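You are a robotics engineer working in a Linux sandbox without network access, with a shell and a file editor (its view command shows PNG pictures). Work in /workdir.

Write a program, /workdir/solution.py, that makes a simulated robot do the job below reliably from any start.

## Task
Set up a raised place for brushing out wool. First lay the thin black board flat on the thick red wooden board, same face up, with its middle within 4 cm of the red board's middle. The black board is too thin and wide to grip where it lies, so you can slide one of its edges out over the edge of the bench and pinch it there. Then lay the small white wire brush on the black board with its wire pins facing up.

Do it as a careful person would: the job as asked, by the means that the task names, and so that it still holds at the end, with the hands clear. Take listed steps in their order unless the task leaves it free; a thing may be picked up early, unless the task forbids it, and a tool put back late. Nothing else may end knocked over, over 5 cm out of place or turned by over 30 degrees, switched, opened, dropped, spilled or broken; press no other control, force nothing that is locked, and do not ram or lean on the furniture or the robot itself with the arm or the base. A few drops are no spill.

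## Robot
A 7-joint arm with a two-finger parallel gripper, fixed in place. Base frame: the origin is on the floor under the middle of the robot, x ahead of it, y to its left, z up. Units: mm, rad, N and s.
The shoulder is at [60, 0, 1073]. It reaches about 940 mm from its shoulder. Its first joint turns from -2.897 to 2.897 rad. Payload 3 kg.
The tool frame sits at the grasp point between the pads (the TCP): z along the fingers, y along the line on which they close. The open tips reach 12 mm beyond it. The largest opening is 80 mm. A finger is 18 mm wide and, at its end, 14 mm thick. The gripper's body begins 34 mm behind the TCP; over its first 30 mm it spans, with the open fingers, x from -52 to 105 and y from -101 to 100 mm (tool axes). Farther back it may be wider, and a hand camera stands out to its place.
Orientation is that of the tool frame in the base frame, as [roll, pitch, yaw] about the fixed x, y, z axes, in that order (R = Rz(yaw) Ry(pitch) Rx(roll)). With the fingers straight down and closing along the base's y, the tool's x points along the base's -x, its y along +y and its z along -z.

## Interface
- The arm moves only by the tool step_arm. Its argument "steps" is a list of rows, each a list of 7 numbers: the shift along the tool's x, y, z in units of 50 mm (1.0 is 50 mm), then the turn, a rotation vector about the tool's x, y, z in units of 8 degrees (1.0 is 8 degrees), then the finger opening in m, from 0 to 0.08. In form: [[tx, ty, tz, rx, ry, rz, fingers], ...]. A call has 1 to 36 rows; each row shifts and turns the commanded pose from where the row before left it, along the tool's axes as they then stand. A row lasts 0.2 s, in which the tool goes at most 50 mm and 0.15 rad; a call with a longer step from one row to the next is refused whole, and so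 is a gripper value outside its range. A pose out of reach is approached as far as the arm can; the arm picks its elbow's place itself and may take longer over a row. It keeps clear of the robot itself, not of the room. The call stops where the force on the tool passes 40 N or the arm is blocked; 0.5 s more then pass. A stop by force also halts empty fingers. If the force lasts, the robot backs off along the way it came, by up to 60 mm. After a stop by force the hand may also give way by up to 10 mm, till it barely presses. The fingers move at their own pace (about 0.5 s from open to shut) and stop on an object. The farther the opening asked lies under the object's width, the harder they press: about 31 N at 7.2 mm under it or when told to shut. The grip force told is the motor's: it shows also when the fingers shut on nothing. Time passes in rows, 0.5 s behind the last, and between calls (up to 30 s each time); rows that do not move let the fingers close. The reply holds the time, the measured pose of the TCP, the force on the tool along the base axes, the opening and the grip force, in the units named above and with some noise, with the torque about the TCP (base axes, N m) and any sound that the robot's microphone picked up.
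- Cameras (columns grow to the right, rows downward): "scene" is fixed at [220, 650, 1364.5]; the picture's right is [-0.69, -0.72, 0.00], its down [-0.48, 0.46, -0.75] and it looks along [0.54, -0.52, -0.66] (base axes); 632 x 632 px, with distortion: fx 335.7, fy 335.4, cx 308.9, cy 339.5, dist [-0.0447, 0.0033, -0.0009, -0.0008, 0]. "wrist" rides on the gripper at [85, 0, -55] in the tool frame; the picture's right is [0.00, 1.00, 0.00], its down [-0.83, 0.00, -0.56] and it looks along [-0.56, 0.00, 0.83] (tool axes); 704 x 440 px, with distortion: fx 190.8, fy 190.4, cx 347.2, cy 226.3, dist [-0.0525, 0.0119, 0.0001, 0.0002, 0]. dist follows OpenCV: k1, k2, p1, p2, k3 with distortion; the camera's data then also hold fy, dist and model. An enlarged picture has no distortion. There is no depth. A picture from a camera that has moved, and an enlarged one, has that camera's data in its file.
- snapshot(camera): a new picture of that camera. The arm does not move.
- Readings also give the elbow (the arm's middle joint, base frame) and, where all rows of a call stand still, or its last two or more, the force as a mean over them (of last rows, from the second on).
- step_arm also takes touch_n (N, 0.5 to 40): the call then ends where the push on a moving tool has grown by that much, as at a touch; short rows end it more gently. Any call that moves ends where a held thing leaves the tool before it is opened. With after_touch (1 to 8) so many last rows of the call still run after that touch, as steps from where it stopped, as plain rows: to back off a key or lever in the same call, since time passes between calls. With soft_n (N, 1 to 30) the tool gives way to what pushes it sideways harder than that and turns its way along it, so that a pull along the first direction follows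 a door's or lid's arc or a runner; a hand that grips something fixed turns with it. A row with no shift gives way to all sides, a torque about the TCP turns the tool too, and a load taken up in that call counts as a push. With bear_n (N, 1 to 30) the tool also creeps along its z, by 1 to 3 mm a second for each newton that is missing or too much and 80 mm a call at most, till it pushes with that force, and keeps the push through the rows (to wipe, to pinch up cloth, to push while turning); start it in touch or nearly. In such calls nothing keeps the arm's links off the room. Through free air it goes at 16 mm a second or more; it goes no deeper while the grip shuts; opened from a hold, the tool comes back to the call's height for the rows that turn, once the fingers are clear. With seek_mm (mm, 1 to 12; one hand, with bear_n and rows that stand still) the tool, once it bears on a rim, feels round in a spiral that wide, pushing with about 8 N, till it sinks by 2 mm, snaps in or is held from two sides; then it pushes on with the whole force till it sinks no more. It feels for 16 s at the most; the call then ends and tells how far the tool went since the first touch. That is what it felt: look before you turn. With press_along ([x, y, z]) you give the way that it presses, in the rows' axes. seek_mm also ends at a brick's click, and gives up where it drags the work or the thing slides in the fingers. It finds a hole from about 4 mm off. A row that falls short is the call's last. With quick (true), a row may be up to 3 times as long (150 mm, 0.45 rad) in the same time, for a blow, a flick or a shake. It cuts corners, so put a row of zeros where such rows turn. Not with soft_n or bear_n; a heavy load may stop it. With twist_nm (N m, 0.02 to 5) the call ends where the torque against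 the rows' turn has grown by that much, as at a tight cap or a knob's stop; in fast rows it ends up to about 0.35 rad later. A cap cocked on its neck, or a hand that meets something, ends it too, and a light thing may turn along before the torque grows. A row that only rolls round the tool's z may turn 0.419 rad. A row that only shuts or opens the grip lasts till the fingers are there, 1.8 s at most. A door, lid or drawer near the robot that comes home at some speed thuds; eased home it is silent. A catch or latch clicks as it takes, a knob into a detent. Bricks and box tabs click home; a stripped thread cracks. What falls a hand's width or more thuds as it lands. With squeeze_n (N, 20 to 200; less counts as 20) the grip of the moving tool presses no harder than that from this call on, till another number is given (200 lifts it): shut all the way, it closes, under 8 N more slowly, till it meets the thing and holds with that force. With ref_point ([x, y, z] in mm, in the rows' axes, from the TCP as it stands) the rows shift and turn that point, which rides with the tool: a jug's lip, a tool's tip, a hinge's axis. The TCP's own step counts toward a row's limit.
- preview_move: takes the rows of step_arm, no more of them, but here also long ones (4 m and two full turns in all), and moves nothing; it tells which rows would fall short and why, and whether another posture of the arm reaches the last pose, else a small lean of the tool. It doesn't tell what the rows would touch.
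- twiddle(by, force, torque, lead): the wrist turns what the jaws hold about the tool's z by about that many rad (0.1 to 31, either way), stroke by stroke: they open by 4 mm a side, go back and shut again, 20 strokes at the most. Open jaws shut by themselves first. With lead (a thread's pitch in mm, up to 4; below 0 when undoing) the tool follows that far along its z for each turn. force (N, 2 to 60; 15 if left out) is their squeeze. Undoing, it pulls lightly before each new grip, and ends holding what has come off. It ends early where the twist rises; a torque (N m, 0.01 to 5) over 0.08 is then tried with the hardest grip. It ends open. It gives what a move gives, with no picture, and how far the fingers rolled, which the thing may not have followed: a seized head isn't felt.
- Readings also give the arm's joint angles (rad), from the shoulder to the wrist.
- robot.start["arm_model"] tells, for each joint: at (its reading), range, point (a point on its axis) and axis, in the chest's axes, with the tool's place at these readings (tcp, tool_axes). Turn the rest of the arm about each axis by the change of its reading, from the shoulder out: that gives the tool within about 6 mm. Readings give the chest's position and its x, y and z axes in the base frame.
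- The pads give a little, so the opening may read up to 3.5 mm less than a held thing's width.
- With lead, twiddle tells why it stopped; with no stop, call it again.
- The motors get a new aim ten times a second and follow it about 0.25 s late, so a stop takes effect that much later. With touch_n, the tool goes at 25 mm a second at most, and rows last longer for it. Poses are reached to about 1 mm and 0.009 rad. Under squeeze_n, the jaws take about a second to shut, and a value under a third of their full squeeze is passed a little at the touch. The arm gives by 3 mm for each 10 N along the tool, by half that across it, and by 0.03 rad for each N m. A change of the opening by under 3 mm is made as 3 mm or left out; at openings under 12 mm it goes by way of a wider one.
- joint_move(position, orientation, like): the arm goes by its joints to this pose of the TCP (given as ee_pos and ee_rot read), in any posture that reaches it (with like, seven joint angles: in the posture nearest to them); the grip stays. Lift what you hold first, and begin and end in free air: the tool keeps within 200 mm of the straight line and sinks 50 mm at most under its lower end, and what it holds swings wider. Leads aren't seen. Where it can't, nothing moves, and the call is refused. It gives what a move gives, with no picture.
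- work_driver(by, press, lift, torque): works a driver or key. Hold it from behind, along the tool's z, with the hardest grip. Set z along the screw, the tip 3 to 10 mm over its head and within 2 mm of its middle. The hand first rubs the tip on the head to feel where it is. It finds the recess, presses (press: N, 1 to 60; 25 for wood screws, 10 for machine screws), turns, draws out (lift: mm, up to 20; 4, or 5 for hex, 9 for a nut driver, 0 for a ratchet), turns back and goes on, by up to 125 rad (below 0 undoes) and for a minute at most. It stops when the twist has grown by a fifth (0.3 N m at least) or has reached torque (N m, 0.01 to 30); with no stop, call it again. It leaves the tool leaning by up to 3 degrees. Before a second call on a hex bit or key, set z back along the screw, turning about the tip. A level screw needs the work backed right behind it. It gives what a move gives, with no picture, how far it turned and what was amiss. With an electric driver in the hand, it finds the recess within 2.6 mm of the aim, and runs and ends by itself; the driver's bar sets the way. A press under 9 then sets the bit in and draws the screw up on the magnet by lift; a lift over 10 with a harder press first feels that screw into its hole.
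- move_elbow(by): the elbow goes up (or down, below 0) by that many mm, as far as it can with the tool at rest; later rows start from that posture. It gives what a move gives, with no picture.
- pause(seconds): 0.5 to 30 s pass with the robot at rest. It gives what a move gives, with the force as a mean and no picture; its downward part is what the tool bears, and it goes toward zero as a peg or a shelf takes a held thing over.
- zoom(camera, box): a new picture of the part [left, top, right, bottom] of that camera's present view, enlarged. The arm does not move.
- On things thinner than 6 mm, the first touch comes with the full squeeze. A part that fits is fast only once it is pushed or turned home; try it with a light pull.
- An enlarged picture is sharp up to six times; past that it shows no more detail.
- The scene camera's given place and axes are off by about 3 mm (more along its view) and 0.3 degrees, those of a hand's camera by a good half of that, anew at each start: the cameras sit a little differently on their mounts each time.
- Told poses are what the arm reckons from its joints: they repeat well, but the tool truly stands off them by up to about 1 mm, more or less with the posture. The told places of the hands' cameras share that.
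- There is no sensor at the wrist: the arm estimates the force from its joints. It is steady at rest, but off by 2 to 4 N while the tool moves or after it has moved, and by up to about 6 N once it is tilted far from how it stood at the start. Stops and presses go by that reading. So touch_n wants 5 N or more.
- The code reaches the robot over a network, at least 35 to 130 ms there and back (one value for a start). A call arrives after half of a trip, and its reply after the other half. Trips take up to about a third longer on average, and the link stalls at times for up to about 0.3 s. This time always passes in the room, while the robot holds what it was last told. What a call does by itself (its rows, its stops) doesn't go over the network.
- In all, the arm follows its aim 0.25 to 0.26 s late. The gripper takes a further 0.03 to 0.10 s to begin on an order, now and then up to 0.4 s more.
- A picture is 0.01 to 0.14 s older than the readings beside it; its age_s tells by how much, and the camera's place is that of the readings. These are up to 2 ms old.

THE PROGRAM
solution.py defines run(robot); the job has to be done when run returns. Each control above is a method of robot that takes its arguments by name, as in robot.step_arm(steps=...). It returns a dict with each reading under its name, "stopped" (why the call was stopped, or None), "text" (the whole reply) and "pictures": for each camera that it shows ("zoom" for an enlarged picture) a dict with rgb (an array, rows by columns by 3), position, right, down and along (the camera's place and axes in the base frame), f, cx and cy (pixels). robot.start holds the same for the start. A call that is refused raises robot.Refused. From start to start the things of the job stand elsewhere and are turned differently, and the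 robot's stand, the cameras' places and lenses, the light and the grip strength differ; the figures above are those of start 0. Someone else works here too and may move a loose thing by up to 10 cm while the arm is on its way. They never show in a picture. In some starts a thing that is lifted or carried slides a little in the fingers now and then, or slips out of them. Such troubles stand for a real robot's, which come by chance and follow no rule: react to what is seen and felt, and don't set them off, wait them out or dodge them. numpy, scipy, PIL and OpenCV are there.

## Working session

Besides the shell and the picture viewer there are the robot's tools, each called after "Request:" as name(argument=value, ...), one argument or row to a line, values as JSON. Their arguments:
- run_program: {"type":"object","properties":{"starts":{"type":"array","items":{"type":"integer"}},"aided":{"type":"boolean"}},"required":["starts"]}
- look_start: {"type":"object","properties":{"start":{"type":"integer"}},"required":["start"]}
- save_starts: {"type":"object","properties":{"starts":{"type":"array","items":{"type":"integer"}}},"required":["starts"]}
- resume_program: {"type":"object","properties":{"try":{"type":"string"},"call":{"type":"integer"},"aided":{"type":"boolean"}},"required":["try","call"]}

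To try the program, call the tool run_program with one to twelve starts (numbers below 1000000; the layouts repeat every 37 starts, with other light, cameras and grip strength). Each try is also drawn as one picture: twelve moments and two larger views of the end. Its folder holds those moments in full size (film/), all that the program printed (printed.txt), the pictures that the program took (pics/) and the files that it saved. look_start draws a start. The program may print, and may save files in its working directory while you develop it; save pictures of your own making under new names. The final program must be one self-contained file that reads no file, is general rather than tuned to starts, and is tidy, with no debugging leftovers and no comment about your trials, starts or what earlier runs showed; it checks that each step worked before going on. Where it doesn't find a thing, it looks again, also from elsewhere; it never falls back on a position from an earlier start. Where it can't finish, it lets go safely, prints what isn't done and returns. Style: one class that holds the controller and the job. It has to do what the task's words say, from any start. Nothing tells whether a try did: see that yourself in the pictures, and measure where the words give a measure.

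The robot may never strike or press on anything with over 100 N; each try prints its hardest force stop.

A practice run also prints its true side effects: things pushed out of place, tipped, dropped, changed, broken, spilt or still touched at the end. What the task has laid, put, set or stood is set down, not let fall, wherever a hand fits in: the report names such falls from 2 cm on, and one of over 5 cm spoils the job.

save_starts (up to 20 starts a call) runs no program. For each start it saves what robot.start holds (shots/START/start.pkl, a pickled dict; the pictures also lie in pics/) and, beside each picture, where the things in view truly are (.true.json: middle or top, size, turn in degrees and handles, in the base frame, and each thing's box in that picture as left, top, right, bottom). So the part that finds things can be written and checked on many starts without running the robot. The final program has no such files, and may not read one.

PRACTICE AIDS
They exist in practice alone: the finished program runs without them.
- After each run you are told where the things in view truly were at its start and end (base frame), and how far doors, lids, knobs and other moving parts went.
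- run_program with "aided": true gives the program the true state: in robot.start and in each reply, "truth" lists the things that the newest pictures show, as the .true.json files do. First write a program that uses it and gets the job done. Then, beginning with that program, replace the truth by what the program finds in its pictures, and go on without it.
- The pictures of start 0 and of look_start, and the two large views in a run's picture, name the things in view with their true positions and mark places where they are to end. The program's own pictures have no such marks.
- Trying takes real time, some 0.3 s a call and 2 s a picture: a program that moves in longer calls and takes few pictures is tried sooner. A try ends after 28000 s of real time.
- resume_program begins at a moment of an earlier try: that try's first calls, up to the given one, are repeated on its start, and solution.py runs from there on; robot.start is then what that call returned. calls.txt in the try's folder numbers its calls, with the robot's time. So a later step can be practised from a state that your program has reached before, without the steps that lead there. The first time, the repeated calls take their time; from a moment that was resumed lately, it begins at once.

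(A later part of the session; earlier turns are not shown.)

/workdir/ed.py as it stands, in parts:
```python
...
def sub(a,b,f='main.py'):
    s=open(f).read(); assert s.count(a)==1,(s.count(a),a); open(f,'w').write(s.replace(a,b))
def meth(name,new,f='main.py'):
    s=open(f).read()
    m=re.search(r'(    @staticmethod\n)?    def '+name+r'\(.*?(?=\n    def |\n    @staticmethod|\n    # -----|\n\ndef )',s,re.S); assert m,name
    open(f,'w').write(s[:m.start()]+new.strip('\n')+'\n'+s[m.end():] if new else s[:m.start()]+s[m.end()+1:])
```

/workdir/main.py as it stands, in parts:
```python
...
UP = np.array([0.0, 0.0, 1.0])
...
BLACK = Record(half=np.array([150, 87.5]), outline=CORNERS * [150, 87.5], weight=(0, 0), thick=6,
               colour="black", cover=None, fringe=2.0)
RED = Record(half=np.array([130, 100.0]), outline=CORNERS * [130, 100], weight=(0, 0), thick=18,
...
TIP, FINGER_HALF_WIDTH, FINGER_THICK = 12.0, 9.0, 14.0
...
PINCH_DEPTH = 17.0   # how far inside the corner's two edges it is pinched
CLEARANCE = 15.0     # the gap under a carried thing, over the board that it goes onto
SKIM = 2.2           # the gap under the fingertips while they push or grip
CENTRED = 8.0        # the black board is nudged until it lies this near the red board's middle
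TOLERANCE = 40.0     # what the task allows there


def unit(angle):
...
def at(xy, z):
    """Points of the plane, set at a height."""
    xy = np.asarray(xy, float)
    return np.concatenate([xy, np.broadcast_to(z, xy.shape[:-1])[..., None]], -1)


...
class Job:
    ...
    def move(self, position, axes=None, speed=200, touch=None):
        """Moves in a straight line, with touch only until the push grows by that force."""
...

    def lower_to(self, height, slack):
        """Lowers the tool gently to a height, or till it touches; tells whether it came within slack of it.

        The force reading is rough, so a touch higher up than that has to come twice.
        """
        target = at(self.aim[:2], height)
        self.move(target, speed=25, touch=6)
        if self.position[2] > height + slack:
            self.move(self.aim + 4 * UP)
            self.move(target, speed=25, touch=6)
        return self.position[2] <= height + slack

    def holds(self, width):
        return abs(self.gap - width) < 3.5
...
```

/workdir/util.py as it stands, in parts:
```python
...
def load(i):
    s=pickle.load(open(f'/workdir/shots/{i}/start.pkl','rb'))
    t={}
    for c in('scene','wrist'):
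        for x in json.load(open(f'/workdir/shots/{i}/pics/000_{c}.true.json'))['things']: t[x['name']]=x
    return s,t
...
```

```bash
cd /workdir && sed -n 330,620p main.py
```

```text
    def prepare(self, picture, camera):
        """Adds colour maps to a picture: 1 where a colour is, -1 where not, 0 where the robot hides it."""
        view = Record(**picture)
        r, g, b = np.moveaxis(cv2.GaussianBlur(view.rgb.astype(np.float32), (0, 0), 0.6), -1, 0)
        view.value = np.maximum(np.maximum(r, g), b)
        saturation = (r - b) / (view.value + 8)
        yellowness = (g - b) / np.maximum(r - b, 8)
        yellow = ramp(yellowness, 0.2, 0.34)
        wood_saturation = max(0.5, np.percentile(saturation * yellow, 85))
        view.seen = self.unhidden(view, camera)
        maps = {"red": (1 - yellow) * ramp((r - g) / (view.value + 8), 0.17, 0.26) * ramp(r - g, 8, 18),
                "black": ramp(view.value, 120, 85) * ramp((r - b) / (view.value + 45), 0.34, 0.22),
                "white": ramp(view.value, 85, 125) * ramp(saturation, 0.46, 0.28) * ramp(r - g, 55, 35),
                "wood": yellow * ramp(saturation / wood_saturation, 0.64, 0.82)}
        view.maps = {name: (2 * share - 1) * view.seen for name, share in maps.items()}
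        return view

    def unhidden(self, view, camera):
        """1 for the pixels that the robot itself does not cover."""
        seen = np.ones(view.rgb.shape[:2], np.float32)
        if camera == "wrist":
            for side, (thick, front, back) in product((1, -1), ((17, 14, -10), (30, -8, -36))):
                box = np.array(list(product((-13, 13), side * (self.gap / 2 + np.array([-3, thick])), (front, back))))
                pixels = self.project(view, self.position + box @ self.axes.T)
                cv2.fillConvexPoly(seen, cv2.convexHull(pixels.astype(np.int32)), 0)
            seen[int(self.project(view, self.position + self.axes @ [25, 0, -33])[1]):] = 0
        else:
            balls = self.balls(self.joints)
            depths = (balls - view.position) @ view.along
            for pixel, depth, radius in zip(self.project(view, balls), depths, BALL_RADIUS):
                if depth > radius:
                    cv2.circle(seen, pixel.astype(int).tolist(), int(view.f * (radius + 12) / depth), 0, -1)
        return seen

    @staticmethod
    def project(view, points):
        """The pixels of points; far off the picture for those that the camera cannot face."""
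        offset = points - view.position
        depth = np.maximum(offset @ view.along, 1e-3)
        x, y = offset @ view.right / depth, offset @ view.down / depth
        facing = x * x + y * y < 7
        x, y = np.where(facing, x, 0), np.where(facing, y, 0)
        k1, k2, p1, p2, k3 = getattr(view, "dist", np.zeros(5))
        square = x * x + y * y
        gain = 1 + square * (k1 + square * (k2 + square * k3))
        u = view.cx + view.f * (x * gain + 2 * p1 * x * y + p2 * (square + 2 * x * x))
        v = view.cy + getattr(view, "fy", view.f) * (y * gain + p1 * (square + 2 * y * y) + 2 * p2 * x * y)
        return np.where(facing[..., None], np.stack([u, v], -1), -1000)

    def sample(self, view, image, points):
        """An image's values at a two-dimensional array of points; 0 off the picture."""
        return cv2.remap(image, self.project(view, points).astype(np.float32), None, cv2.INTER_LINEAR)

    @staticmethod
    def grid(centre, reach, step):
        ticks = np.arange(-round(reach / step), round(reach / step) + 1) * step
        return centre + np.stack(np.meshgrid(ticks, ticks), -1)

    def evidence(self, view, kind, covered):
        """The colour map of a thing; where it shows what may lie on the thing, at least that value."""
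        image = view.maps[kind.colour]
        if kind.cover is None:
            return image
        return np.where(image + view.maps[kind.cover] > -1, np.maximum(image, covered), image)

    def match(self, view, kind, heights, centre, reach):
        """The best rough pose of a thing: most of its colour inside its outline, least around it."""
        step = 4.0 if kind is BRUSH else 8.0
        size = int(np.linalg.norm(kind.outline, axis=1).max() / step) + 5
        places = self.grid(centre, reach + size * step, step)
        image = self.evidence(view, kind, 0)
        tops = [self.sample(view, image, at(places, z + kind.thick)) for z in heights]
        best = Record(score=-np.inf)
        for yaw in np.radians(np.arange(0, 360 if kind is BRUSH else 180, 7.5)):
            def filled(outline):
                corners = np.round(16 * (turned(outline, yaw) / step + size)).astype(np.int32)
                return cv2.fillPoly(np.zeros((2 * size + 1,) * 2, np.float32), [corners], 1, shift=4)

            body = filled(kind.outline)
            around = cv2.dilate(body, np.ones((7, 7))) - body
            if kind is BRUSH:
                body = body - filled(PIN_FIELD)
            for z, top in zip(heights, tops):
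                scores = cv2.matchTemplate(top, body / body.sum() - around / around.sum(), cv2.TM_CCORR)
                _, score, _, (column, row) = cv2.minMaxLoc(scores)
                if score > best.score:
                    best = Record(kind=kind, xy=places[row + size, column + size], yaw=yaw, z=z,
                                  slope=np.zeros(2), score=score)
        return best

    def fit(self, view, thing, free_height=False):
        """A thing's pose, fitted to the ends of its colour near a rough one; None if they do not fit.

        Besides its place and heading, either its height or the fringe of its colour is fitted.
        """
        kind, thing = thing.kind, Record(**vars(thing))
        own, whole = self.evidence(view, kind, -1), self.evidence(view, kind, 1)
        local, local_normals = outline_points(kind, 2.0)
        across, fringe = np.linspace(-1, 1, 21), kind.fringe
        for reach in (9, 6, 4, 4, 4) if kind is BRUSH else (20, 14, 9, 6, 6, 6):
            points, normals = on_thing(thing, local), turned(local_normals, thing.yaw)
            away = np.sum(normals * (points - view.position[:2]), 1)
            heights = underside(thing, points) + kind.thick * (
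                np.where(away > 0, 0.8, 0.4) if kind is BRUSH else away > 0)
            pixel = 1 / np.maximum(1e-3, np.linalg.norm(
                self.project(view, at(points + normals, heights)) - self.project(view, at(points, heights)), axis=1))
            span = np.maximum(reach, 2.5 * pixel)
            lines = at(points[:, None] + (span[:, None] * across)[..., None] * normals[:, None], heights[:, None])
            values, own_values = self.sample(view, whole, lines), self.sample(view, own, lines)
            covered = (own_values.max(1) < 0.3) & (values.max(1) > 0.5) | (values - own_values)[:, -1].astype(bool)
            in_view = self.sample(view, view.seen, lines).min(1) > 0.99
            visible = in_view & ~covered
            crisp = visible & (values[:, :2].mean(1) > 0.5) & (values[:, -2:].mean(1) < -0.5)
            if crisp.sum() < 30:
                return None
            offsets = span * (values[:, 1:] + values[:, :-1]).mean(1) / 2 + fringe * pixel
            slopes = np.column_stack([normals, np.sum(normals * turned(points - thing.xy, np.pi / 2), 1) / 100,
                                      away / (view.position[2] - heights) if free_height else pixel])
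            prior = np.diag([0.05, 0.05, 0.05, 0.05 if free_height else 10])
            weights = crisp * 1.0
            for _ in range(6):
                change = np.linalg.solve(slopes.T @ (slopes * weights[:, None]) + prior,
                                         slopes.T @ (weights * offsets))
                misfit = (offsets - slopes @ change) / np.maximum(1.5, 0.7 * pixel)
                weights = crisp / (1 + misfit ** 2)
            thing.xy, thing.yaw = thing.xy + change[:2], thing.yaw + change[2] / 100
            if free_height:
                thing.z += change[3]
            else:
                fringe = np.clip(fringe - change[3], kind.fringe - 1.2, kind.fringe + 1.2)
        agreeing = crisp & (np.abs(misfit) < 1.6)
        thing.share, thing.in_view = agreeing.sum() / visible.sum(), in_view.mean()
        thing.support = np.linalg.eigvalsh(normals[agreeing].T @ normals[agreeing])[0]
        thing.fringe = fringe
        return thing if thing.support > 4 and agreeing.sum() > 0.6 * crisp.sum() else None

    def find(self, view, kind, heights, centre, reach, free_height=False):
        """Finds a thing at one of these heights, within reach of a place; None if it is not seen."""
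        rough = self.match(view, kind, heights, centre, reach)
        return self.fit(view, rough, free_height) if rough.score > 0.8 else None

    def find_edge(self, view):
        """The bench edge: the straight end of the wood between the boards and the robot."""
        middle = (self.red.xy + self.black.xy) / 2
        depths, lengths = np.arange(-450.0, 0.0, 3), np.arange(-420.0, 420.0, 6)

        def wood(angle, origin, depths):
            places = origin + turned(np.stack(np.meshgrid(depths, lengths), -1), angle)
            return self.sample(view, view.maps["wood"], at(places, self.bench))

        def best_line(angle):
            profile = wood(angle, middle, depths).mean(0)
            steps = np.convolve(profile, [0.5, 0.5, -0.2, -0.2, -0.2, -0.2, -0.2], "valid")
            return steps.max(), angle, depths[np.argmax(steps) + 5]

        outward = bearing(middle - self.shoulder[:2])
        score, angle, depth = max(best_line(outward + turn) for turn in np.radians(np.arange(-70, 70, 0.7)))
        origin = middle + depth * unit(angle)
        for reach in (9.0, 6.0, 6.0):
            values = wood(angle, origin, np.linspace(-reach, reach, 21))
            crisp = (values[:, -2:].mean(1) > 0.5) & (values[:, :2].mean(1) < -0.5) & np.all(values != 0, 1)
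            if score < 0.6 or crisp.sum() < 30:
                return False
            offsets, weights = -reach * values.mean(1), crisp * 1.0
            for _ in range(5):
                line = np.polyfit(lengths, offsets, 1, w=weights)
                weights = crisp / np.hypot(1, offsets - np.polyval(line, lengths))
            origin, angle = origin + line[1] * unit(angle), angle - line[0]
        self.inward, self.edge = unit(angle), origin @ unit(angle)
        return True

    def rested(self, thing, bases):
        """A thing as it comes to rest at its place: on the bench, flat on a base or leaning on its edge."""
        outline = on_thing(thing, outline_points(thing.kind, 10)[0])
        weight = on_thing(thing, thing.kind.weight)
        rests = [dict(z=self.bench, slope=np.zeros(2), base=None, leans=False)]
        for base in bases:
            top = base.z + base.kind.thick
            local = turned(weight - base.xy, -base.yaw)
            axis = np.argmax(np.abs(local) - base.kind.half)
            outward = np.sign(local[axis]) * unit(base.yaw + axis * np.pi / 2)
            brink = base.xy + base.kind.half[axis] * outward
            if depth_inside(base, weight) > 0:
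                rests.append(dict(z=top, slope=np.zeros(2), base=base.kind, leans=False))
            elif depth_inside(base, outline).max() > 3:
                slope = outward * (self.bench - top) / np.max((outline - brink) @ outward)
                rests.append(dict(z=top + (thing.xy - brink) @ slope, slope=slope, base=None, leans=True))
        rest = max(rests, key=lambda rest: rest["z"] + (weight - thing.xy) @ rest["slope"])
        return Record(**{**vars(thing), **rest})

    def refit(self, view, thing, bases):
        """Fits a thing's pose near a rough one, at the height where it rests there; None if it does not fit."""
        for _ in range(2):
            thing = thing and self.fit(view, self.rested(thing, bases))
        return thing and self.rested(thing, bases)

    def locate(self, view, kind, bases, centre, reach):
        """Finds a thing that rests on the bench or on these bases, within reach of a place; else None."""
        rough = [self.match(view, kind, [z], centre, reach) for z in self.bench + np.array([0, 11, 22])]
        found = [self.refit(view, thing, bases) for thing in rough if thing.score > 0.8]
        found = [thing for thing in found if thing and thing.share > 0.45 and thing.in_view > 0.6]
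        return max(found, key=lambda thing: thing.share, default=None)

    def floor(self, points):
        """The height of what lies highest under these points: the bench or one of the boards."""
        return max([self.bench] + [board.z + board.kind.thick for board in (self.red, self.black)
                                   if depth_inside(board, points).max() > -3])

    def pins_up(self, view, brush):
        """Whether the head shows its dark field of pins rather than its white back."""
        def brightness(middle, reach, height):
            places = on_thing(brush, self.grid(np.array(middle), reach, 2.0))
            return np.median(self.sample(view, view.value, at(places, underside(brush, places) + height)))

        return brightness([HEAD_MIDDLE, 0], 14, 20) < 0.8 * brightness([15, 0], 6, BRUSH.thick)

    def look_from(self, place, height=290, tilt=0.35):
        """A picture by the hand camera from above a place, or from as near to there as the arm gets."""
        outward = bearing(place - self.shoulder[:2]) if self.edge is None else bearing(self.inward)
        axes = hand_down(outward + np.pi, tilt)
        self.opening = 0.08
        self.travel(self.within_reach(at(place, self.bench + height) - axes @ CAMERA, axes), axes)
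        return self.picture("wrist")

    def lookouts(self, place):
        """A place to look from, followed by others around it."""
        return [place] + [place + 130 * unit(angle) for angle in np.radians([0, 90, 180, 270])]

    # ----------------------------------------------------------- finding things

    def spot_red(self):
        """Finds roughly where the red board lies and, by its size, how high; turns the arm if need be."""
        views = [self.prepare(self.robot.start["pictures"][camera], camera) for camera in ("wrist", "scene")]
        level = self.position[2]
        heights = np.arange(level - 420, level - 120, 30)
        for turn in (0.8, 0.0, -0.8, -1.6, 1.6, None):
            red, view = max(((self.match(view, RED, heights, self.shoulder[:2], 900), view) for view in views),
                            key=lambda pair: pair[0].score)
            if red.score > 1.55:
                self.red = self.fit(view, red, free_height=True) or red
                self.bench = max(self.red.z, level - 310)
                return True
            if turn is not None:
                for angle in np.linspace(bearing(self.aim - self.shoulder), turn, 5)[1:]:
                    self.move(at(self.shoulder[:2] + 460 * unit(angle), level), hand_down(angle + np.pi))
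                views = [self.picture("wrist"), self.picture("scene")]
        return False

    def survey(self):
        """Finds both boards and the bench's height and edge."""
        if not self.spot_red():
            return False
        place = self.red.xy
        for number in range(8):
            view = self.look_from(self.lookouts(place)[max(0, number - 3)])
            heights = self.bench + np.arange(-120, 121, 30)
            red = self.find(view, RED, heights, self.red.xy, 250, free_height=True)
            if not red:
                continue
            self.red, place = red, red.xy
            if red.in_view < 0.85 or red.share < 0.75:
                continue
            self.bench = red.z
            self.black = self.find(view, BLACK, [self.bench], red.xy, 700)
            if self.black:
                place = (red.xy + self.black.xy) / 2
                if self.black.in_view > 0.8 and self.find_edge(view):
                    return True
        return False

    def look_at_boards(self):
        """Measures both boards anew from above."""
        for place in self.lookouts((self.red.xy + self.black.xy) / 2):
            view = self.look_from(place)
            if self.see_boards(view):
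                return view
        return None

    def see_boards(self, view):
        """Takes both boards' poses from a picture, if it shows them well enough."""
        self.red.z = self.bench
        red = self.fit(view, self.red)
        if not red or red.share < 0.7:
            red = self.find(view, RED, [self.bench], self.red.xy, 250)
        black = red and self.locate(view, BLACK, [red], self.black.xy, 450)
        if black:
            self.red, self.black = red, black
        return bool(black)

    def see_brush(self, view, centre, reach):
```

```bash
cd /workdir && sed -n 620,890p main.py; cat dbg.py; cat ed.py
```

```text
    def see_brush(self, view, centre, reach):
        """Takes the brush's pose from a picture, if it shows the brush within reach of a place."""
        brush = self.locate(view, BRUSH, [self.red, self.black], centre, reach)
        if brush:
            self.brush = brush
            brush.pins_up = self.pins_up(view, brush)
        return bool(brush)

    def look_for_brush(self, view):
        """Finds the brush in this picture or else in others: of where it was, and of all the bench."""
        behind = self.red.xy + 130 * self.inward
        along = turned(self.inward, np.pi / 2)
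        places = [self.brush.xy - 60 * self.inward] if self.brush else []
        places += [behind + shift * along for shift in (-200, 200, -450, 0)]
        return self.see_brush(view, view.position[:2], 450) or any(
            self.see_brush(self.look_from(place, 260, 0.0), place, 450) for place in places)

    # --------------------------------------------------------- the black board

    @staticmethod
    def facing(board, direction):
        """The board's axis nearest to a direction: its heading, and the half sizes along and across it."""
        quarter = round(wrap(bearing(direction) - board.yaw) / (np.pi / 2))
        return board.yaw + quarter * np.pi / 2, *np.roll(board.kind.half, quarter)

    def hand_for_pushing(self, heading, place):
        """Fingers down and side by side across the heading, with the camera nearer to the robot."""
        return hand_down(heading + np.pi * (unit(heading) @ (place - self.shoulder[:2]) > 0))

    def shove(self, direction, goal, goal_heading):
        """Sets both fingertips behind a side of the black board and slides it to a goal and a heading.

        If that side lies on the bench, the tips first feel for the bench.
        """
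        heading, depth, _ = self.facing(self.black, direction)
        start = self.black.xy - (depth + FINGER_HALF_WIDTH + 10) * unit(heading)
        end = goal - (depth + FINGER_HALF_WIDTH) * unit(goal_heading)
        axes = self.hand_for_pushing(heading, start)
        height = TIP + (RED.thick if self.black.base else 0)
        self.opening = 0.08
        if not self.travel(at(start, self.bench + height + 70), axes):
            return
        seen = self.fit(self.picture("wrist"), self.black)
        if not seen or np.linalg.norm(seen.xy - self.black.xy) > 8:
            return
        self.move(at(start, self.bench + height + 26))
        if not self.black.base and start @ self.inward > self.edge + 15:
            if not self.lower_to(self.bench + TIP - 15, 20) and self.position[2] > self.bench + TIP + 10:
                return
            self.bench, self.bench_felt = self.position[2] - TIP, True
            self.move(at(start, self.bench + TIP + SKIM))
        elif not self.lower_to(self.bench + height + SKIM, 1.5):
            return
        end_axes = Rotation.from_rotvec(UP * wrap(goal_heading - heading)).as_matrix() @ axes
        self.move(at(end, self.bench + height + SKIM), end_axes, speed=45)
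        self.move(self.aim - at(5 * unit(goal_heading), 0), speed=45)

    def slide_out(self):
        """Draws the black board by its far side till its near side juts out over the bench edge."""
        black = self.black
        _, depth, _ = self.facing(black, -self.inward)
        goal = black.xy + (self.edge - OVERHANG + depth - black.xy @ self.inward) * self.inward
        self.shove(-self.inward, goal, bearing(-self.inward))

    def plan_carry(self):
        """Chooses the corner to pinch and where to set the board down; None if no corner juts out."""
        black, red, plans = self.black, self.red, []
        heading, depth, breadth = self.facing(black, self.inward)
        for side, slant, turn, short in product((1, -1), np.radians([25, 35, 45, 55]),
                                                np.radians([0, 10, 20, 30]), (0, 25, 50, 75)):
            corner = turned([PINCH_DEPTH - depth, side * (PINCH_DEPTH - breadth)], heading)
            pick_axes = hand_level(heading + side * slant, side)
            put_axes = hand_level(heading + side * (slant - turn), side)
            pick = black.xy + corner
            if pick @ self.inward + self.hand_front(pick_axes) > self.edge - 5:
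                continue
            corner = turned(corner, -side * turn)
            put = red.xy + corner + short * turned(self.inward, -side * np.pi / 2)
            put += min(0, self.edge - 7 - self.hand_front(put_axes) - put @ self.inward) * self.inward
            margin = depth_inside(red, put - corner)
            merit = min(margin, 42) - 0.12 * short - 12 * turn - 3 * abs(slant - 0.6)
            plans.append(Record(merit=merit, margin=margin, side=side, pick_axes=pick_axes, put_axes=put_axes,
                                pick=at(pick, underside(black, pick) + BLACK.thick / 2 + 0.5),
                                put=at(put, self.bench + RED.thick + BLACK.thick / 2)))
        best = None
        for plan in sorted(plans, key=lambda plan: -plan.merit):
            if plan.margin < (15 if black.leans else -50) or best and plan.merit < best.merit:
                continue
            plan.posture, room = self.posture(plan.pick, plan.pick_axes)
            posture = plan.posture
            for share in (0.0, 0.35, 0.7, 1.0):
                if room > 20:
                    posture, more = self.posture(plan.pick + share * (plan.put - plan.pick), plan.put_axes, posture)
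                    room = min(room, more)
            plan.merit -= max(0, 50 - room)
            if room > 20 and (best is None or plan.merit > best.merit):
                best = plan
        return best

    def hand_front(self, axes):
        """How far the hand reaches beyond the TCP toward the bench."""
        return np.max((HAND_CORNERS @ axes.T)[:, :2] @ self.inward)

    def carry(self, plan):
        """Pinches the jutting corner, carries the board low over the red one and sets it down on it."""
        aside = at(turned(self.inward, -plan.side * np.pi / 2), 0)
        outside = plan.pick - 55 * plan.pick_axes[:, 2]
        above = at(outside[:2], self.bench + 180)
        self.opening = 0.04
        self.rise(180)
        if not self.swing(above, plan.pick_axes, self.posture(above, plan.pick_axes, plan.posture)[0]):
            return
        if self.move(outside) and self.move(plan.pick, speed=50):
            self.set_fingers(0)
            over = plan.put + CLEARANCE * UP
            lifted = at(plan.pick[:2], over[2])
            abreast = over + aside * ((lifted - over) @ aside)
            if self.bear(BLACK.thick, (lifted, plan.pick_axes, 40), (abreast, plan.put_axes, 80),
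                         (over, plan.put_axes, 90)):
                self.lower_to(plan.put[2] - 0.5, 3)
            else:
                self.bear(BLACK.thick, (lifted, plan.pick_axes, 60), (plan.pick, plan.pick_axes, 25))
            if self.gap > 2:
                self.set_fingers(36)
        self.move(self.aim + 70 * aside - at(12 * self.inward, 0), speed=100)
        self.move(at(outside[:2], self.aim[2]) + 30 * aside)
        self.move(above, plan.pick_axes)

    def centre(self):
        """Nudges the black board toward the red board's middle, across the bench edge first."""
        black, red = self.black, self.red
        ahead = unit(self.facing(red, self.inward)[0])
        along = turned(ahead, np.pi / 2)
        miss = red.xy - black.xy
        if abs(miss @ ahead) < 6:
            ahead, along = along, ahead
        ahead = ahead * np.sign(miss @ ahead)
        drift = np.clip(miss @ along, -0.25 * (miss @ ahead), 0.25 * (miss @ ahead))
        goal = black.xy + (miss @ ahead) * ahead + drift * along
        self.shove(ahead, goal, bearing(ahead))

    def lay_board(self):
        """Takes the next step that brings the black board onto the red one."""
        plan = self.bench_felt and self.plan_carry()
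        if plan:
            self.carry(plan)
        elif self.black.leans:
            self.centre()
        else:
            self.slide_out()

    # --------------------------------------------------------------- the brush

    def grip_pose(self, grip, brush):
        """Where the tool stands to take a brush with this grip, the fingertips just above its underside."""
        spot = on_thing(brush, grip.spot)
        height = SKIM + TIP * np.cos(grip.lean) + FINGER_HALF_WIDTH * np.sin(grip.lean)
        return at(spot, underside(brush, spot) + height), hand_down(brush.yaw + grip.heading, grip.lean)

    def choose_grip(self):
        """Chooses a grip that the arm reaches and the boards leave room for; None if there is none.

        The handle near the head is best. Farther off, the hand leans and takes a wing of the head.
        """
        grips = []
        for lean in np.radians([0, 10, 20, 30, 38, 45]):
            ahead = TIP * np.sin(lean)
            for (place, width), way in product(HANDLE_GRIPS, (1, -1)):
                grips.append(Record(spot=[place + ahead, 0], heading=np.pi * (way < 0), lean=lean, width=width,
                                    opening=54, merit=-0.6 * place - 40 * lean - 3 * (way > 0)))
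            for side, way in product((1, -1), (1, -1) if lean == 0 else (1,)):
                spot = [HEAD_MIDDLE, -side * (22 + ahead + FINGER_HALF_WIDTH * np.cos(lean))]
                grips.append(Record(spot=spot, heading=way * side * np.pi / 2, lean=lean, width=HEAD_WIDTH,
                                    opening=80, merit=-15 - 25 * lean))
        best = None
        for grip in sorted(grips, key=lambda grip: -grip.merit):
            if best and grip.merit < best.merit:
                break
            position, axes = self.grip_pose(grip, self.brush)
            tips = position + at(CORNERS * [FINGER_HALF_WIDTH, grip.opening / 2 + FINGER_THICK], TIP) @ axes.T
            room = self.posture(position, axes)[1]
            grip.merit -= max(0, 45 - room) + 2 * max(0, tips[:, 2].min() - self.floor(tips[:, :2]) - SKIM)
            if room > 10 and tips[:, 2].min() > self.floor(tips[:, :2]) - 2 and (not best or grip.merit > best.merit):
                best = grip
        return best

    def reach_brush(self):
        """Brings the open fingers just above the brush, following it if it is moved; gives the grip, or None."""
        for _ in range(4):
            grip = self.choose_grip()
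            if grip is None:
                return None
            self.opening = grip.opening / 1000
            position, axes = self.grip_pose(grip, self.brush)
            if not self.travel(position - 75 * axes[:, 2], axes):
                return None
            for trusted in (True, False):
                view, expected = self.picture("wrist"), self.brush
                seen = self.refit(view, expected, [self.red, self.black])
                if not seen or seen.share < 0.4 or np.linalg.norm(seen.xy - expected.xy) > (12 if trusted else 6):
                    break
                if not trusted:
                    return grip
                self.brush = seen
                position, axes = self.grip_pose(grip, seen)
                self.move(position + 33 * UP, axes, speed=100)
            self.move(position - 75 * axes[:, 2], speed=100)
            if not self.see_brush(self.picture("wrist"), expected.xy, 150):
                return None
        return None

    def lay_brush(self):
        """Grips the brush, carries it low to the middle of the black board and sets it down there."""
        grip = self.reach_brush()
        if grip is None:
            return
        brush, black = self.brush, self.black
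        goal = Record(xy=black.xy, yaw=brush.yaw + wrap(black.yaw - brush.yaw, np.pi),
                      z=black.z + BLACK.thick, slope=np.zeros(2))
        (pick, pick_axes), (put, put_axes) = self.grip_pose(grip, brush), self.grip_pose(grip, goal)
        if self.lower_to(pick[2], 5):
            self.set_fingers(0)
            lowest = underside(brush, on_thing(brush, BRUSH.outline)).min()
            height = pick[2] + goal.z + CLEARANCE - lowest
            if self.bear(grip.width, (at(pick[:2], height), pick_axes, 60), (at(put[:2], height), put_axes, 110)):
                self.lower_to(put[2] - 1, 4)
            elif self.holds(grip.width):
                self.lower_to(pick[2], 4)
            self.set_fingers(grip.opening)
        self.move(self.aim + 40 * UP, speed=80)

    def brush_is_laid(self):
        outline = on_thing(self.brush, BRUSH.outline)
        return self.brush.base is BLACK and depth_inside(self.black, outline).min() > 12

    # ----------------------------------------------------------------- the job

    def work(self):
        """Looks, takes the step that is due and looks again, till the job is done; tells what is not done."""
        if not self.survey():
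            return "neither step, as the boards or the bench edge were not found"
        nudges, undone = 0, "neither step"
        for _ in range(22):
            view = self.look_at_boards()
            if view is None:
                return f"{undone}; the boards are no longer seen"
            miss = np.linalg.norm(self.black.xy - self.red.xy)
            undone = "the black board is not on the middle of the red board"
            if self.black.base is None:
                self.lay_board()
            elif miss > (CENTRED if nudges < 3 and self.brush is None else TOLERANCE / 2):
                nudges += 1
                self.centre()
            elif not self.look_for_brush(view):
                return "the brush is not laid, as it was not found"
            elif not self.brush.pins_up:
                return "the brush does not lie with its pins up"
            elif self.brush_is_laid():
                return None
            else:
                undone = "the brush does not lie on the black board"
                self.lay_brush()
        return undone


def run(robot):
    undone = Job(robot).work()
    print("Done." if undone is None else f"Not done: {undone}.")


# ---- development logging ----
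import functools, traceback, time as _time
np.set_printoptions(linewidth=220, suppress=True, precision=1)
_log = open('log.txt', 'w')
def L(*a): print(*a, file=_log, flush=True)
_N = np.array([1, 1, 0]) / 2 ** .5; _T = np.array([1, -1, 0]) / 2 ** .5
def tnz(p): return np.array([p @ _T, p @ _N, p[2]])
TRUTH = {}
def held(o):
    if o['finger_force'] < 8: return ''
    t = TRUTH.get('black' if abs(o['ee_rot'][0]) < 2.2 else 'wire')
    return f"HELD {tnz(np.array(t['centre']))} y{t['yaw']} tilt{t['tilt']} {t['foot_top_z']}" if t else ''
class Spy:
    def __init__(s, r): s.r = r; s.start = r.start; s.Refused = r.Refused; s.n = 0; s.note(r.start)
    def note(s, o):
        for x in o.get('truth') or []: TRUTH[x['name'].split()[0]] = x
    def __getattr__(s, k):
        def f(**kw):
            s.n += 1
            try: o = getattr(s.r, k)(**kw)
            except s.Refused as e: L('   REFUSED', k, e); raise
            s.note(o)
            if 'ee_pos' in o:
                extra = [l for l in o['text'].split('\n') if ':' not in l[:45] or 'sound' in l or 'hear' in l]
                L(f"   {s.n} {k[:5]} t{o['time_s']} {tnz(np.array(o['ee_pos']))} F{o['force']} gap {o['finger_gap']}/{o['finger_force']} q{np.array(o['joint angles']).round(1)}", (o['stopped'] or '')[:60], *([] if o['stopped'] else extra), held(o))
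            else: L(f'   {s.n} {k} {kw}')
            return o
        return f
def err(th):
    if th is None: return 'None'
    t = TRUTH.get({'black': 'black', 'red': 'red', 'white': 'wire'}[th.kind.colour])
    o = f"{th.kind.colour} {tnz(at(th.xy, th.z))} yaw {np.degrees(th.yaw):.1f} sh {th.share:.2f} iv {th.in_view:.2f} su {th.support:.0f} fr {th.fringe:.1f}" + (' LEANS' if th.slope.any() else '')
    if t:
        e = tnz(at(th.xy - t['centre'][:2], th.z + (12.5 if th.kind is BRUSH else th.kind.thick / 2) - t['centre'][2]))
        o += f" ERR {e} {np.degrees(wrap(th.yaw - np.radians(t['yaw']), np.pi / 2)):.1f} tilt {t['tilt']}"
    return o
def show(o):
    if isinstance(o, Record):
        if hasattr(o, 'rgb'): return 'view'
        if hasattr(o, 'share'): return err(o)
        return {k: (round(float(v), 2) if np.isscalar(v) and not isinstance(v, str) else v) for k, v in vars(o).items() if np.size(v) < 8 and k != 'kind'}
    return o
def wrapm(name, enter):
    f = getattr(Job, name)
    @functools.wraps(f)
    def g(self, *a, **k):
        if enter: L('>', name)
        o = f(self, *a, **k)
        if o is not None or not enter: L('  <', name, show(o))
        if name == 'find_edge' and o:
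            t = TRUTH.get('red'); L('    edge', round(self.edge, 1), round(np.degrees(bearing(self.inward)), 2), 'red-edge', round(self.red.xy @ self.inward - self.edge - 130, 1))
        if name == 'see_boards' and o: L('    RED', err(self.red)); L('    BLACK', err(self.black), 'miss', round(np.linalg.norm(self.black.xy - self.red.xy), 1))
        if name == 'see_brush' and o: L('    BRUSH', err(self.brush), self.brush.pins_up)
        return o
    setattr(Job, name, g)
for n in 'survey slide_out carry centre reach_brush lay_brush look_for_brush'.split(): wrapm(n, True)
for n in 'fit find_edge see_boards see_brush plan_carry choose_grip lower_to'.split(): wrapm(n, False)
_prep = Job.prepare; _cnt = [0]
def prep(self, picture, camera):
    import pickle, copy, inspect
    if TRUTH:
        why = [f.function for f in inspect.stack()[1:9] if f.function not in ('g', 'picture', 'look_from', '<genexpr>', '<listcomp>')][0]
        st = {k: v for k, v in vars(self).items() if k != 'robot'}
        pic = dict(picture); pic['rgb'] = cv2.imencode('.png', pic['rgb'])[1]
        pickle.dump(dict(pic=pic, camera=camera, why=why, state=st, truth=dict(TRUTH)), open(f'view{_cnt[0]:02d}.pkl', 'wb')); L('   view', _cnt[0], why); _cnt[0] += 1
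    return _prep(self, picture, camera)
Job.prepare = prep
_run = run
def run(robot):
    try: _run(Spy(robot))
    except Exception: L(traceback.format_exc()); raise
import re
def sub(a,b,f='main.py'):
    s=open(f).read(); assert s.count(a)==1,(s.count(a),a); open(f,'w').write(s.replace(a,b))
def meth(name,new,f='main.py'):
    s=open(f).read()
    m=re.search(r'(    @staticmethod\n)?    def '+name+r'\(.*?(?=\n    def |\n    @staticmethod|\n    # -----|\n\ndef )',s,re.S); assert m,name
    open(f,'w').write(s[:m.start()]+new.strip('\n')+'\n'+s[m.end():] if new else s[:m.start()]+s[m.end()+1:])
```

```bash
cd /workdir && ls runs | tail -20; grep -n -B3 -A5 -i "force" runs/011_start53/log.txt | cut -c1-220 | head -40; grep -h "lower_to" -B2 runs/011_start5[012]/log.txt | cut -c1-200 | head -50
```

```text
009_start0
009_start4
010_start0
010_start11
010_start27
010_start3
010_start4
010_start6
011_start38
011_start39
011_start42
011_start44
011_start45
011_start46
011_start47
011_start49
011_start50
011_start51
011_start52
011_start53
29-   view 4 shove
30-  < fit black [300.  544.8 797.9] yaw 135.2 sh 0.98 iv 0.54 su 102 fr 3.2 ERR [ 0.1  4.5 -2.1] 0.2 tilt 0
31-   7 step_ t9.0 [297.6 649.2 835.8] F[-1.4, -0.6, 0.6] gap 80.0/0.1 q[ 0.5  0.6 -0.1  1.8  0.1  0.7 -0.5]  
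32:   8 step_ t10.9 [297.5 648.6 812.7] F[-0.5, 0.0, 0.1] gap 80.0/0.0 q[ 0.5  0.7 -0.1  1.8  0.1  0.7 -0.5] stopped in row 7: the force on the tool passed its limit at  
33-  < lower_to True
34-   9 step_ t11.7 [297.2 648.6 814.8] F[-0.3, 0.5, -1.0] gap 80.0/0.1 q[ 0.5  0.7 -0.1  1.8  0.1  0.7 -0.5]  
35-   10 step_ t13.9 [297.5 581.9 815.2] F[1.1, 0.9, 0.1] gap 80.0/0.2 q[ 0.5  0.5 -0.1  2.   0.1  0.6 -0.5]  
36-   11 step_ t14.7 [297.3 586.8 814.9] F[-1.1, 0.0, 0.0] gap 80.0/0.1 q[ 0.5  0.6 -0.1  2.   0.1  0.6 -0.5]  
37-   12 step_ t15.7 [297.4 586.6 890.6] F[-0.9, -0.1, -0.9] gap 80.0/0.1 q[ 0.5  0.4 -0.2  2.   0.1  0.7 -0.5]  
   9 step_ t9.2 [199.6 647.1 837.7] F[-0.3, -0.4, 2.0] gap 80.1/0.0 q[ 0.7  0.6 -0.2  1.9  0.2  0.7 -0.4]  
   10 step_ t11.3 [198.5 647.9 812.6] F[-0.4, 0.4, 1.1] gap 80.1/0.1 q[ 0.7  0.6 -0.2  1.9  0.2  0.6 -0.4] stopped in row 8: the force on the tool changed by as much a 
  < lower_to True
--
   23 step_ t33.3 [  0.8 417.6 836.6] F[2.2, 2.3, -3.3] gap 5.9/44.2 q[-0.4  0.6  0.6  2.8  2.   1.3 -1.9]  HELD [-118.1  509.8  835. ] y-55.0 tilt0 [831.0, 840.0]
   24 step_ t34.7 [  0.8 417.6 821.3] F[1.1, 3.1, -0.3] gap 5.9/43.7 q[-0.4  0.7  0.6  2.8  1.9  1.3 -1.9]  HELD [-118.1  509.8  821. ] y-55.0 tilt0 [818.0, 825.0]
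  < lower_to True
--
   33 step_ t47.8 [-133.4  404.6  856.2] F[-0.3, 1.2, 1.8] gap 79.4/0.1 q[ 1.   0.   0.3  2.7 -0.   0.4  0.6]  
   34 step_ t49.3 [-133.7  405.   832.1] F[0.2, -0.9, 1.9] gap 79.4/0.0 q[ 1.   0.1  0.2  2.7 -0.1  0.3  0.7]  
  < lower_to True
--
  < reach_brush {'spot': [np.float64(-4.0), 0], 'heading': 3.14, 'lean': 0.0, 'width': 30.0, 'opening': 54.0, 'merit': 2.4}
   47 step_ t65.0 [114.8 778.9 815. ] F[0.1, -0.4, 2.7] gap 53.5/0.1 q[ 0.9  0.9 -0.3  1.3  0.3  0.9  1.3]  
  < lower_to True
--
   52 step_ t73.4 [-124.3  569.6  849.3] F[0.6, -0.1, -0.6] gap 29.4/44.0 q[ 1.4  0.4 -0.3  2.2  0.2  0.6  1.7]  HELD [-127.3  569.9  843. ] y46.0 tilt4 [826.0, 860.0]
   53 step_ t74.6 [-124.5  570.   845. ] F[0.2, -0.2, 1.4] gap 29.4/43.7 q[ 1.4  0.4 -0.3  2.2  0.2  0.6  1.7] stopped in row 3: the force on the tool changed by as much a HELD [-128.   570.6  839. ] 
  < lower_to False
--
   9 step_ t10.0 [251.8 692.6 839.9] F[-1.1, 1.7, -1.5] gap 80.0/0.1 q[ 0.7  0.7 -0.2  1.7  0.2  0.8 -0.4]  
   10 step_ t12.3 [250.9 692.4 812.9] F[-0.7, 1.6, -0.9] gap 80.0/0.1 q[ 0.7  0.8 -0.3  1.6  0.3  0.8 -0.5] stopped in row 8: the force on the tool changed by as much a 
  < lower_to True
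--
   23 step_ t34.8 [ 50.6 464.4 836.8] F[-0.9, 1.7, -3.8] gap 5.8/31.7 q[-0.8  1.   0.9  2.7  2.2  1.1 -2.2]  HELD [-69.3 562.9 836. ] y-55.0 tilt0 [832.0, 841.0]
   24 step_ t36.2 [ 50.2 465.3 821.3] F[0.3, -0.5, -2.2] gap 5.8/31.9 q[-0.8  1.   0.8  2.7  2.2  1.1 -2.2]  HELD [-70.  563.6 822. ] y-55.0 tilt0 [818.0, 825.0]
  < lower_to True
--
   33 step_ t49.9 [-86.7 455.  856.8] F[0.5, 2.2, -0.7] gap 79.8/0.0 q[ 0.9  0.1  0.2  2.6 -0.   0.4  0.5]  
   34 step_ t51.5 [-86.5 455.2 833. ] F[-1.8, 1.0, -2.0] gap 79.8/0.1 q[ 0.9  0.2  0.1  2.6 -0.1  0.4  0.5]  
  < lower_to True
--
  < reach_brush {'spot': [np.float64(-4.0), 0], 'heading': 3.14, 'lean': 0.0, 'width': 30.0, 'opening': 54.0, 'merit': 1.9}
   47 step_ t67.5 [159.7 828.2 815.2] F[-0.8, 1.8, -2.1] gap 53.9/0.0 q[ 0.8  1.2 -0.3  0.8  0.3  1.1  1.3]  
  < lower_to True
--
   50 step_ t73.7 [-73.4 612.1 854.8] F[-1.9, 0.9, -1.7] gap 30.1/32.2 q[ 1.3  0.4 -0.3  2.1  0.2  0.6  1.6]  HELD [-68.6 611.6 852. ] y44.0 tilt0 [840.0, 865.0]
   51 step_ t75.4 [-73.7 611.9 839.6] F[-0.9, 2.3, 0.1] gap 30.1/32.3 q[ 1.3  0.5 -0.3  2.1  0.2  0.6  1.6] stopped in row 4: the force on the tool changed by as much a HELD [-69.3 610.9 837. ] y44.0 
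  < lower_to True
--
   7 step_ t10.0 [302.3 595.5 837.4] F[-1.0, 0.5, -0.3] gap 80.0/0.1 q[ 0.6  0.5 -0.2  2.   0.2  0.6 -0.6]  
   8 step_ t12.2 [302.9 595.1 811.4] F[-1.7, -0.8, 0.4] gap 80.0/0.2 q[ 0.6  0.6 -0.2  2.   0.2  0.6 -0.6] stopped in row 8: the force on the tool changed by as much a 
  < lower_to True
--
   21 step_ t34.9 [100.9 367.9 835. ] F[-3.1, -1.5, -2.0] gap 5.9/33.0 q[-0.6  0.6  0.4  2.9  1.8  1.4 -1.8]  HELD [-17.7 463.2 833. ] y-55.0 tilt1 [828.0, 838.0]
   22 step_ t36.6 [101.3 367.9 821.5] F[-3.3, -2.4, 0.8] gap 5.9/33.1 q[-0.6  0.6  0.4  2.8  1.7  1.4 -1.9] stopped in row 4: the force on the tool changed by as much a HELD [-17.7 463.2 822. ] y-55.0
  < lower_to True
--
   31 step_ t50.1 [-33.2 357.8 855.8] F[-1.8, -0.5, -0.4] gap 80.0/0.1 q[ 0.8 -0.2  0.2  3.   0.1  0.3  0.3]  
   32 step_ t51.7 [-33.4 357.9 831.6] F[-1.4, -0.8, -0.1] gap 80.0/0.0 q[ 0.8 -0.1  0.2  3.   0.1  0.2  0.4]  
```

```bash
cd /workdir && cp main.py main_v4.py && python3 - <<'E'
from ed import *
sub('colour="black", cover=None, fringe=2.0)','colour="black", cover=None, fringe=1.5)')
sub('CLEARANCE = 15.0 ','CLEARANCE = 18.0 ')
sub('''TOLERANCE = 40.0     # what the task allows there
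''','''TOLERANCE = 40.0     # what the task allows there
MOST_STEPS = 30      # after so many steps the job is given up
''')
meth('lower_to','''
    def lower_to(self, height, slack):
        """Lowers the tool gently to a height, or till it touches; tells whether it came within slack of it.

        The force reading is rough, so a touch higher up than that has to come twice.
        """
        target = at(self.aim[:2], height)
        self.move(target, speed=10, touch=6)
        if self.position[2] > height + slack:
            self.move(self.aim + 4 * UP)
            self.move(target, speed=10, touch=6)
        return self.position[2] <= height + slack
''')
sub('''            if not self.lower_to(self.bench + TIP - 15, 20) and self.position[2] > self.bench + TIP + 10:
                return
            self.bench, self.bench_felt = self.position[2] - TIP, True
''','''            if not self.lower_to(self.bench + TIP - 15, 23):
                return
            self.bench, self.bench_felt = self.position[2] - TIP, True
''')
E
python3 - <<'E'
import json,glob,re
import numpy as np
vals=[]
for f in sorted(glob.glob('/workdir/shots/*/pics/*scene*.true.json')+glob.glob('/workdir/shots/*/*scene*.true.json')):
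    d=json.load(open(f))
    things=d if isinstance(d,list) else d.get('things',d)
    for t in things:
        if 'wire' in t['name']: vals.append((t.get('tilt'),t.get('foot_top_z'), t.get('upside_down')))
print(len(vals), set(map(str,vals)))
print(things)
E
grep -h "< fit red" runs/01[01]_*/log.txt | head -0; for d in runs/01[01]_*; do grep -B8 "find_edge" $d/log.txt | grep "fit red" | tail -1 | cut -c1-150; done
```

```text
37 {'(0, [800.0, 825.0], None)'}
[{'name': 'black sorting board', 'centre': [665.0, 99.0, 803.0], 'size': [300.0, 175.0, 6.0], 'yaw': -45.0, 'tilt': 0, 'foot_top_z': [800.0, 806.0], 'box': [206, 277, 302, 369]}, {'name': 'red wooden board', 'centre': [459.0, 347.0, 809.0], 'size': [200.0, 260.0, 18.0], 'yaw': 45.0, 'tilt': 0, 'foot_top_z': [800.0, 818.0], 'box': [202, 361, 347, 515]}, {'name': 'wire slicker brush', 'centre': [774.0, 329.0, 812.0], 'size': [108.0, 170.0, 25.0], 'yaw': 45.0, 'tilt': 0, 'foot_top_z': [800.0, 825.0], 'box': [116, 335, 172, 397]}]
  < fit red [ 29.  618.4 799.4] yaw 135.3 sh 1.00 iv 1.00 su 200 fr 0.5 ERR [-0.7 -1.1 -0.6] 0.3 tilt 0
  < fit red [-69.1 470.6 802. ] yaw 135.0 sh 1.00 iv 1.00 su 200 fr 0.5 ERR [0.9 0.4 2. ] -0.0 tilt 0
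  < fit red [-122.8  520.4  800.7] yaw 135.0 sh 1.00 iv 1.00 su 200 fr 0.5 ERR [-2.6 -0.   0.7] -0.0 tilt 0
  < fit red [ 29.4 618.  800.4] yaw 134.9 sh 1.00 iv 1.00 su 200 fr 0.5 ERR [-0.3 -1.4  0.4] -0.1 tilt 0
  < fit red [-19.6 667.2 801.8] yaw 134.9 sh 1.00 iv 1.00 su 200 fr 0.5 ERR [ 0.9 -2.5  1.8] -0.1 tilt 0
  < fit red [-69.8 468.9 801. ] yaw 135.1 sh 1.00 iv 1.00 su 200 fr 0.5 ERR [ 0.2 -1.4  1. ] 0.1 tilt 0
  < fit red [-19.6 523.5 801.4] yaw 134.9 sh 1.00 iv 1.00 su 200 fr 0.5 ERR [0.2 3.  1.4] -0.1 tilt 0
  < fit red [ 30.3 522.9 801. ] yaw 135.0 sh 1.00 iv 1.00 su 200 fr 0.5 ERR [-0.1  3.1  1. ] -0.0 tilt 0
  < fit red [ 80.1 520.2 798.4] yaw 134.9 sh 1.00 iv 1.00 su 200 fr 0.5 ERR [ 0.2  0.5 -1.6] -0.1 tilt 0
  < fit red [-67.7 572.2 801.5] yaw 135.1 sh 1.00 iv 1.00 su 200 fr 0.5 ERR [3.  2.2 1.5] 0.1 tilt 0
  < fit red [ 32.  571.7 801.3] yaw 135.2 sh 1.00 iv 1.00 su 200 fr 0.5 ERR [2.3 1.8 1.3] 0.2 tilt 0
  < fit red [ 83.  568.8 804.5] yaw 134.9 sh 1.00 iv 1.00 su 200 fr 0.5 ERR [ 2.4 -1.2  4.5] -0.1 tilt 0
  < fit red [ 27.9 519.1 802.5] yaw 134.7 sh 0.99 iv 1.00 su 200 fr 0.5 ERR [-2.5 -0.7  2.5] -0.3 tilt 0
  < fit red [ 30.4 618.2 801.5] yaw 135.0 sh 1.00 iv 1.00 su 200 fr 0.5 ERR [ 0.7 -1.2  1.5] 0.0 tilt 0
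  < fit red [-117.8  569.9  800.2] yaw 135.0 sh 1.00 iv 1.00 su 200 fr 0.5 ERR [ 2.4 -0.1  0.2] 0.0 tilt 0
  < fit red [-66.7 615.7 802.5] yaw 134.8 sh 1.00 iv 1.00 su 200 fr 0.5 ERR [ 3.3 -4.4  2.5] -0.2 tilt 0
  < fit red [-17.3 519.4 799.4] yaw 134.7 sh 1.00 iv 1.00 su 200 fr 0.5 ERR [ 2.5 -1.1 -0.6] -0.3 tilt 0
  < fit red [-20.9 572.3 797.9] yaw 135.1 sh 1.00 iv 1.00 su 200 fr 0.5 ERR [-1.1  2.4 -2.1] 0.1 tilt 0
```

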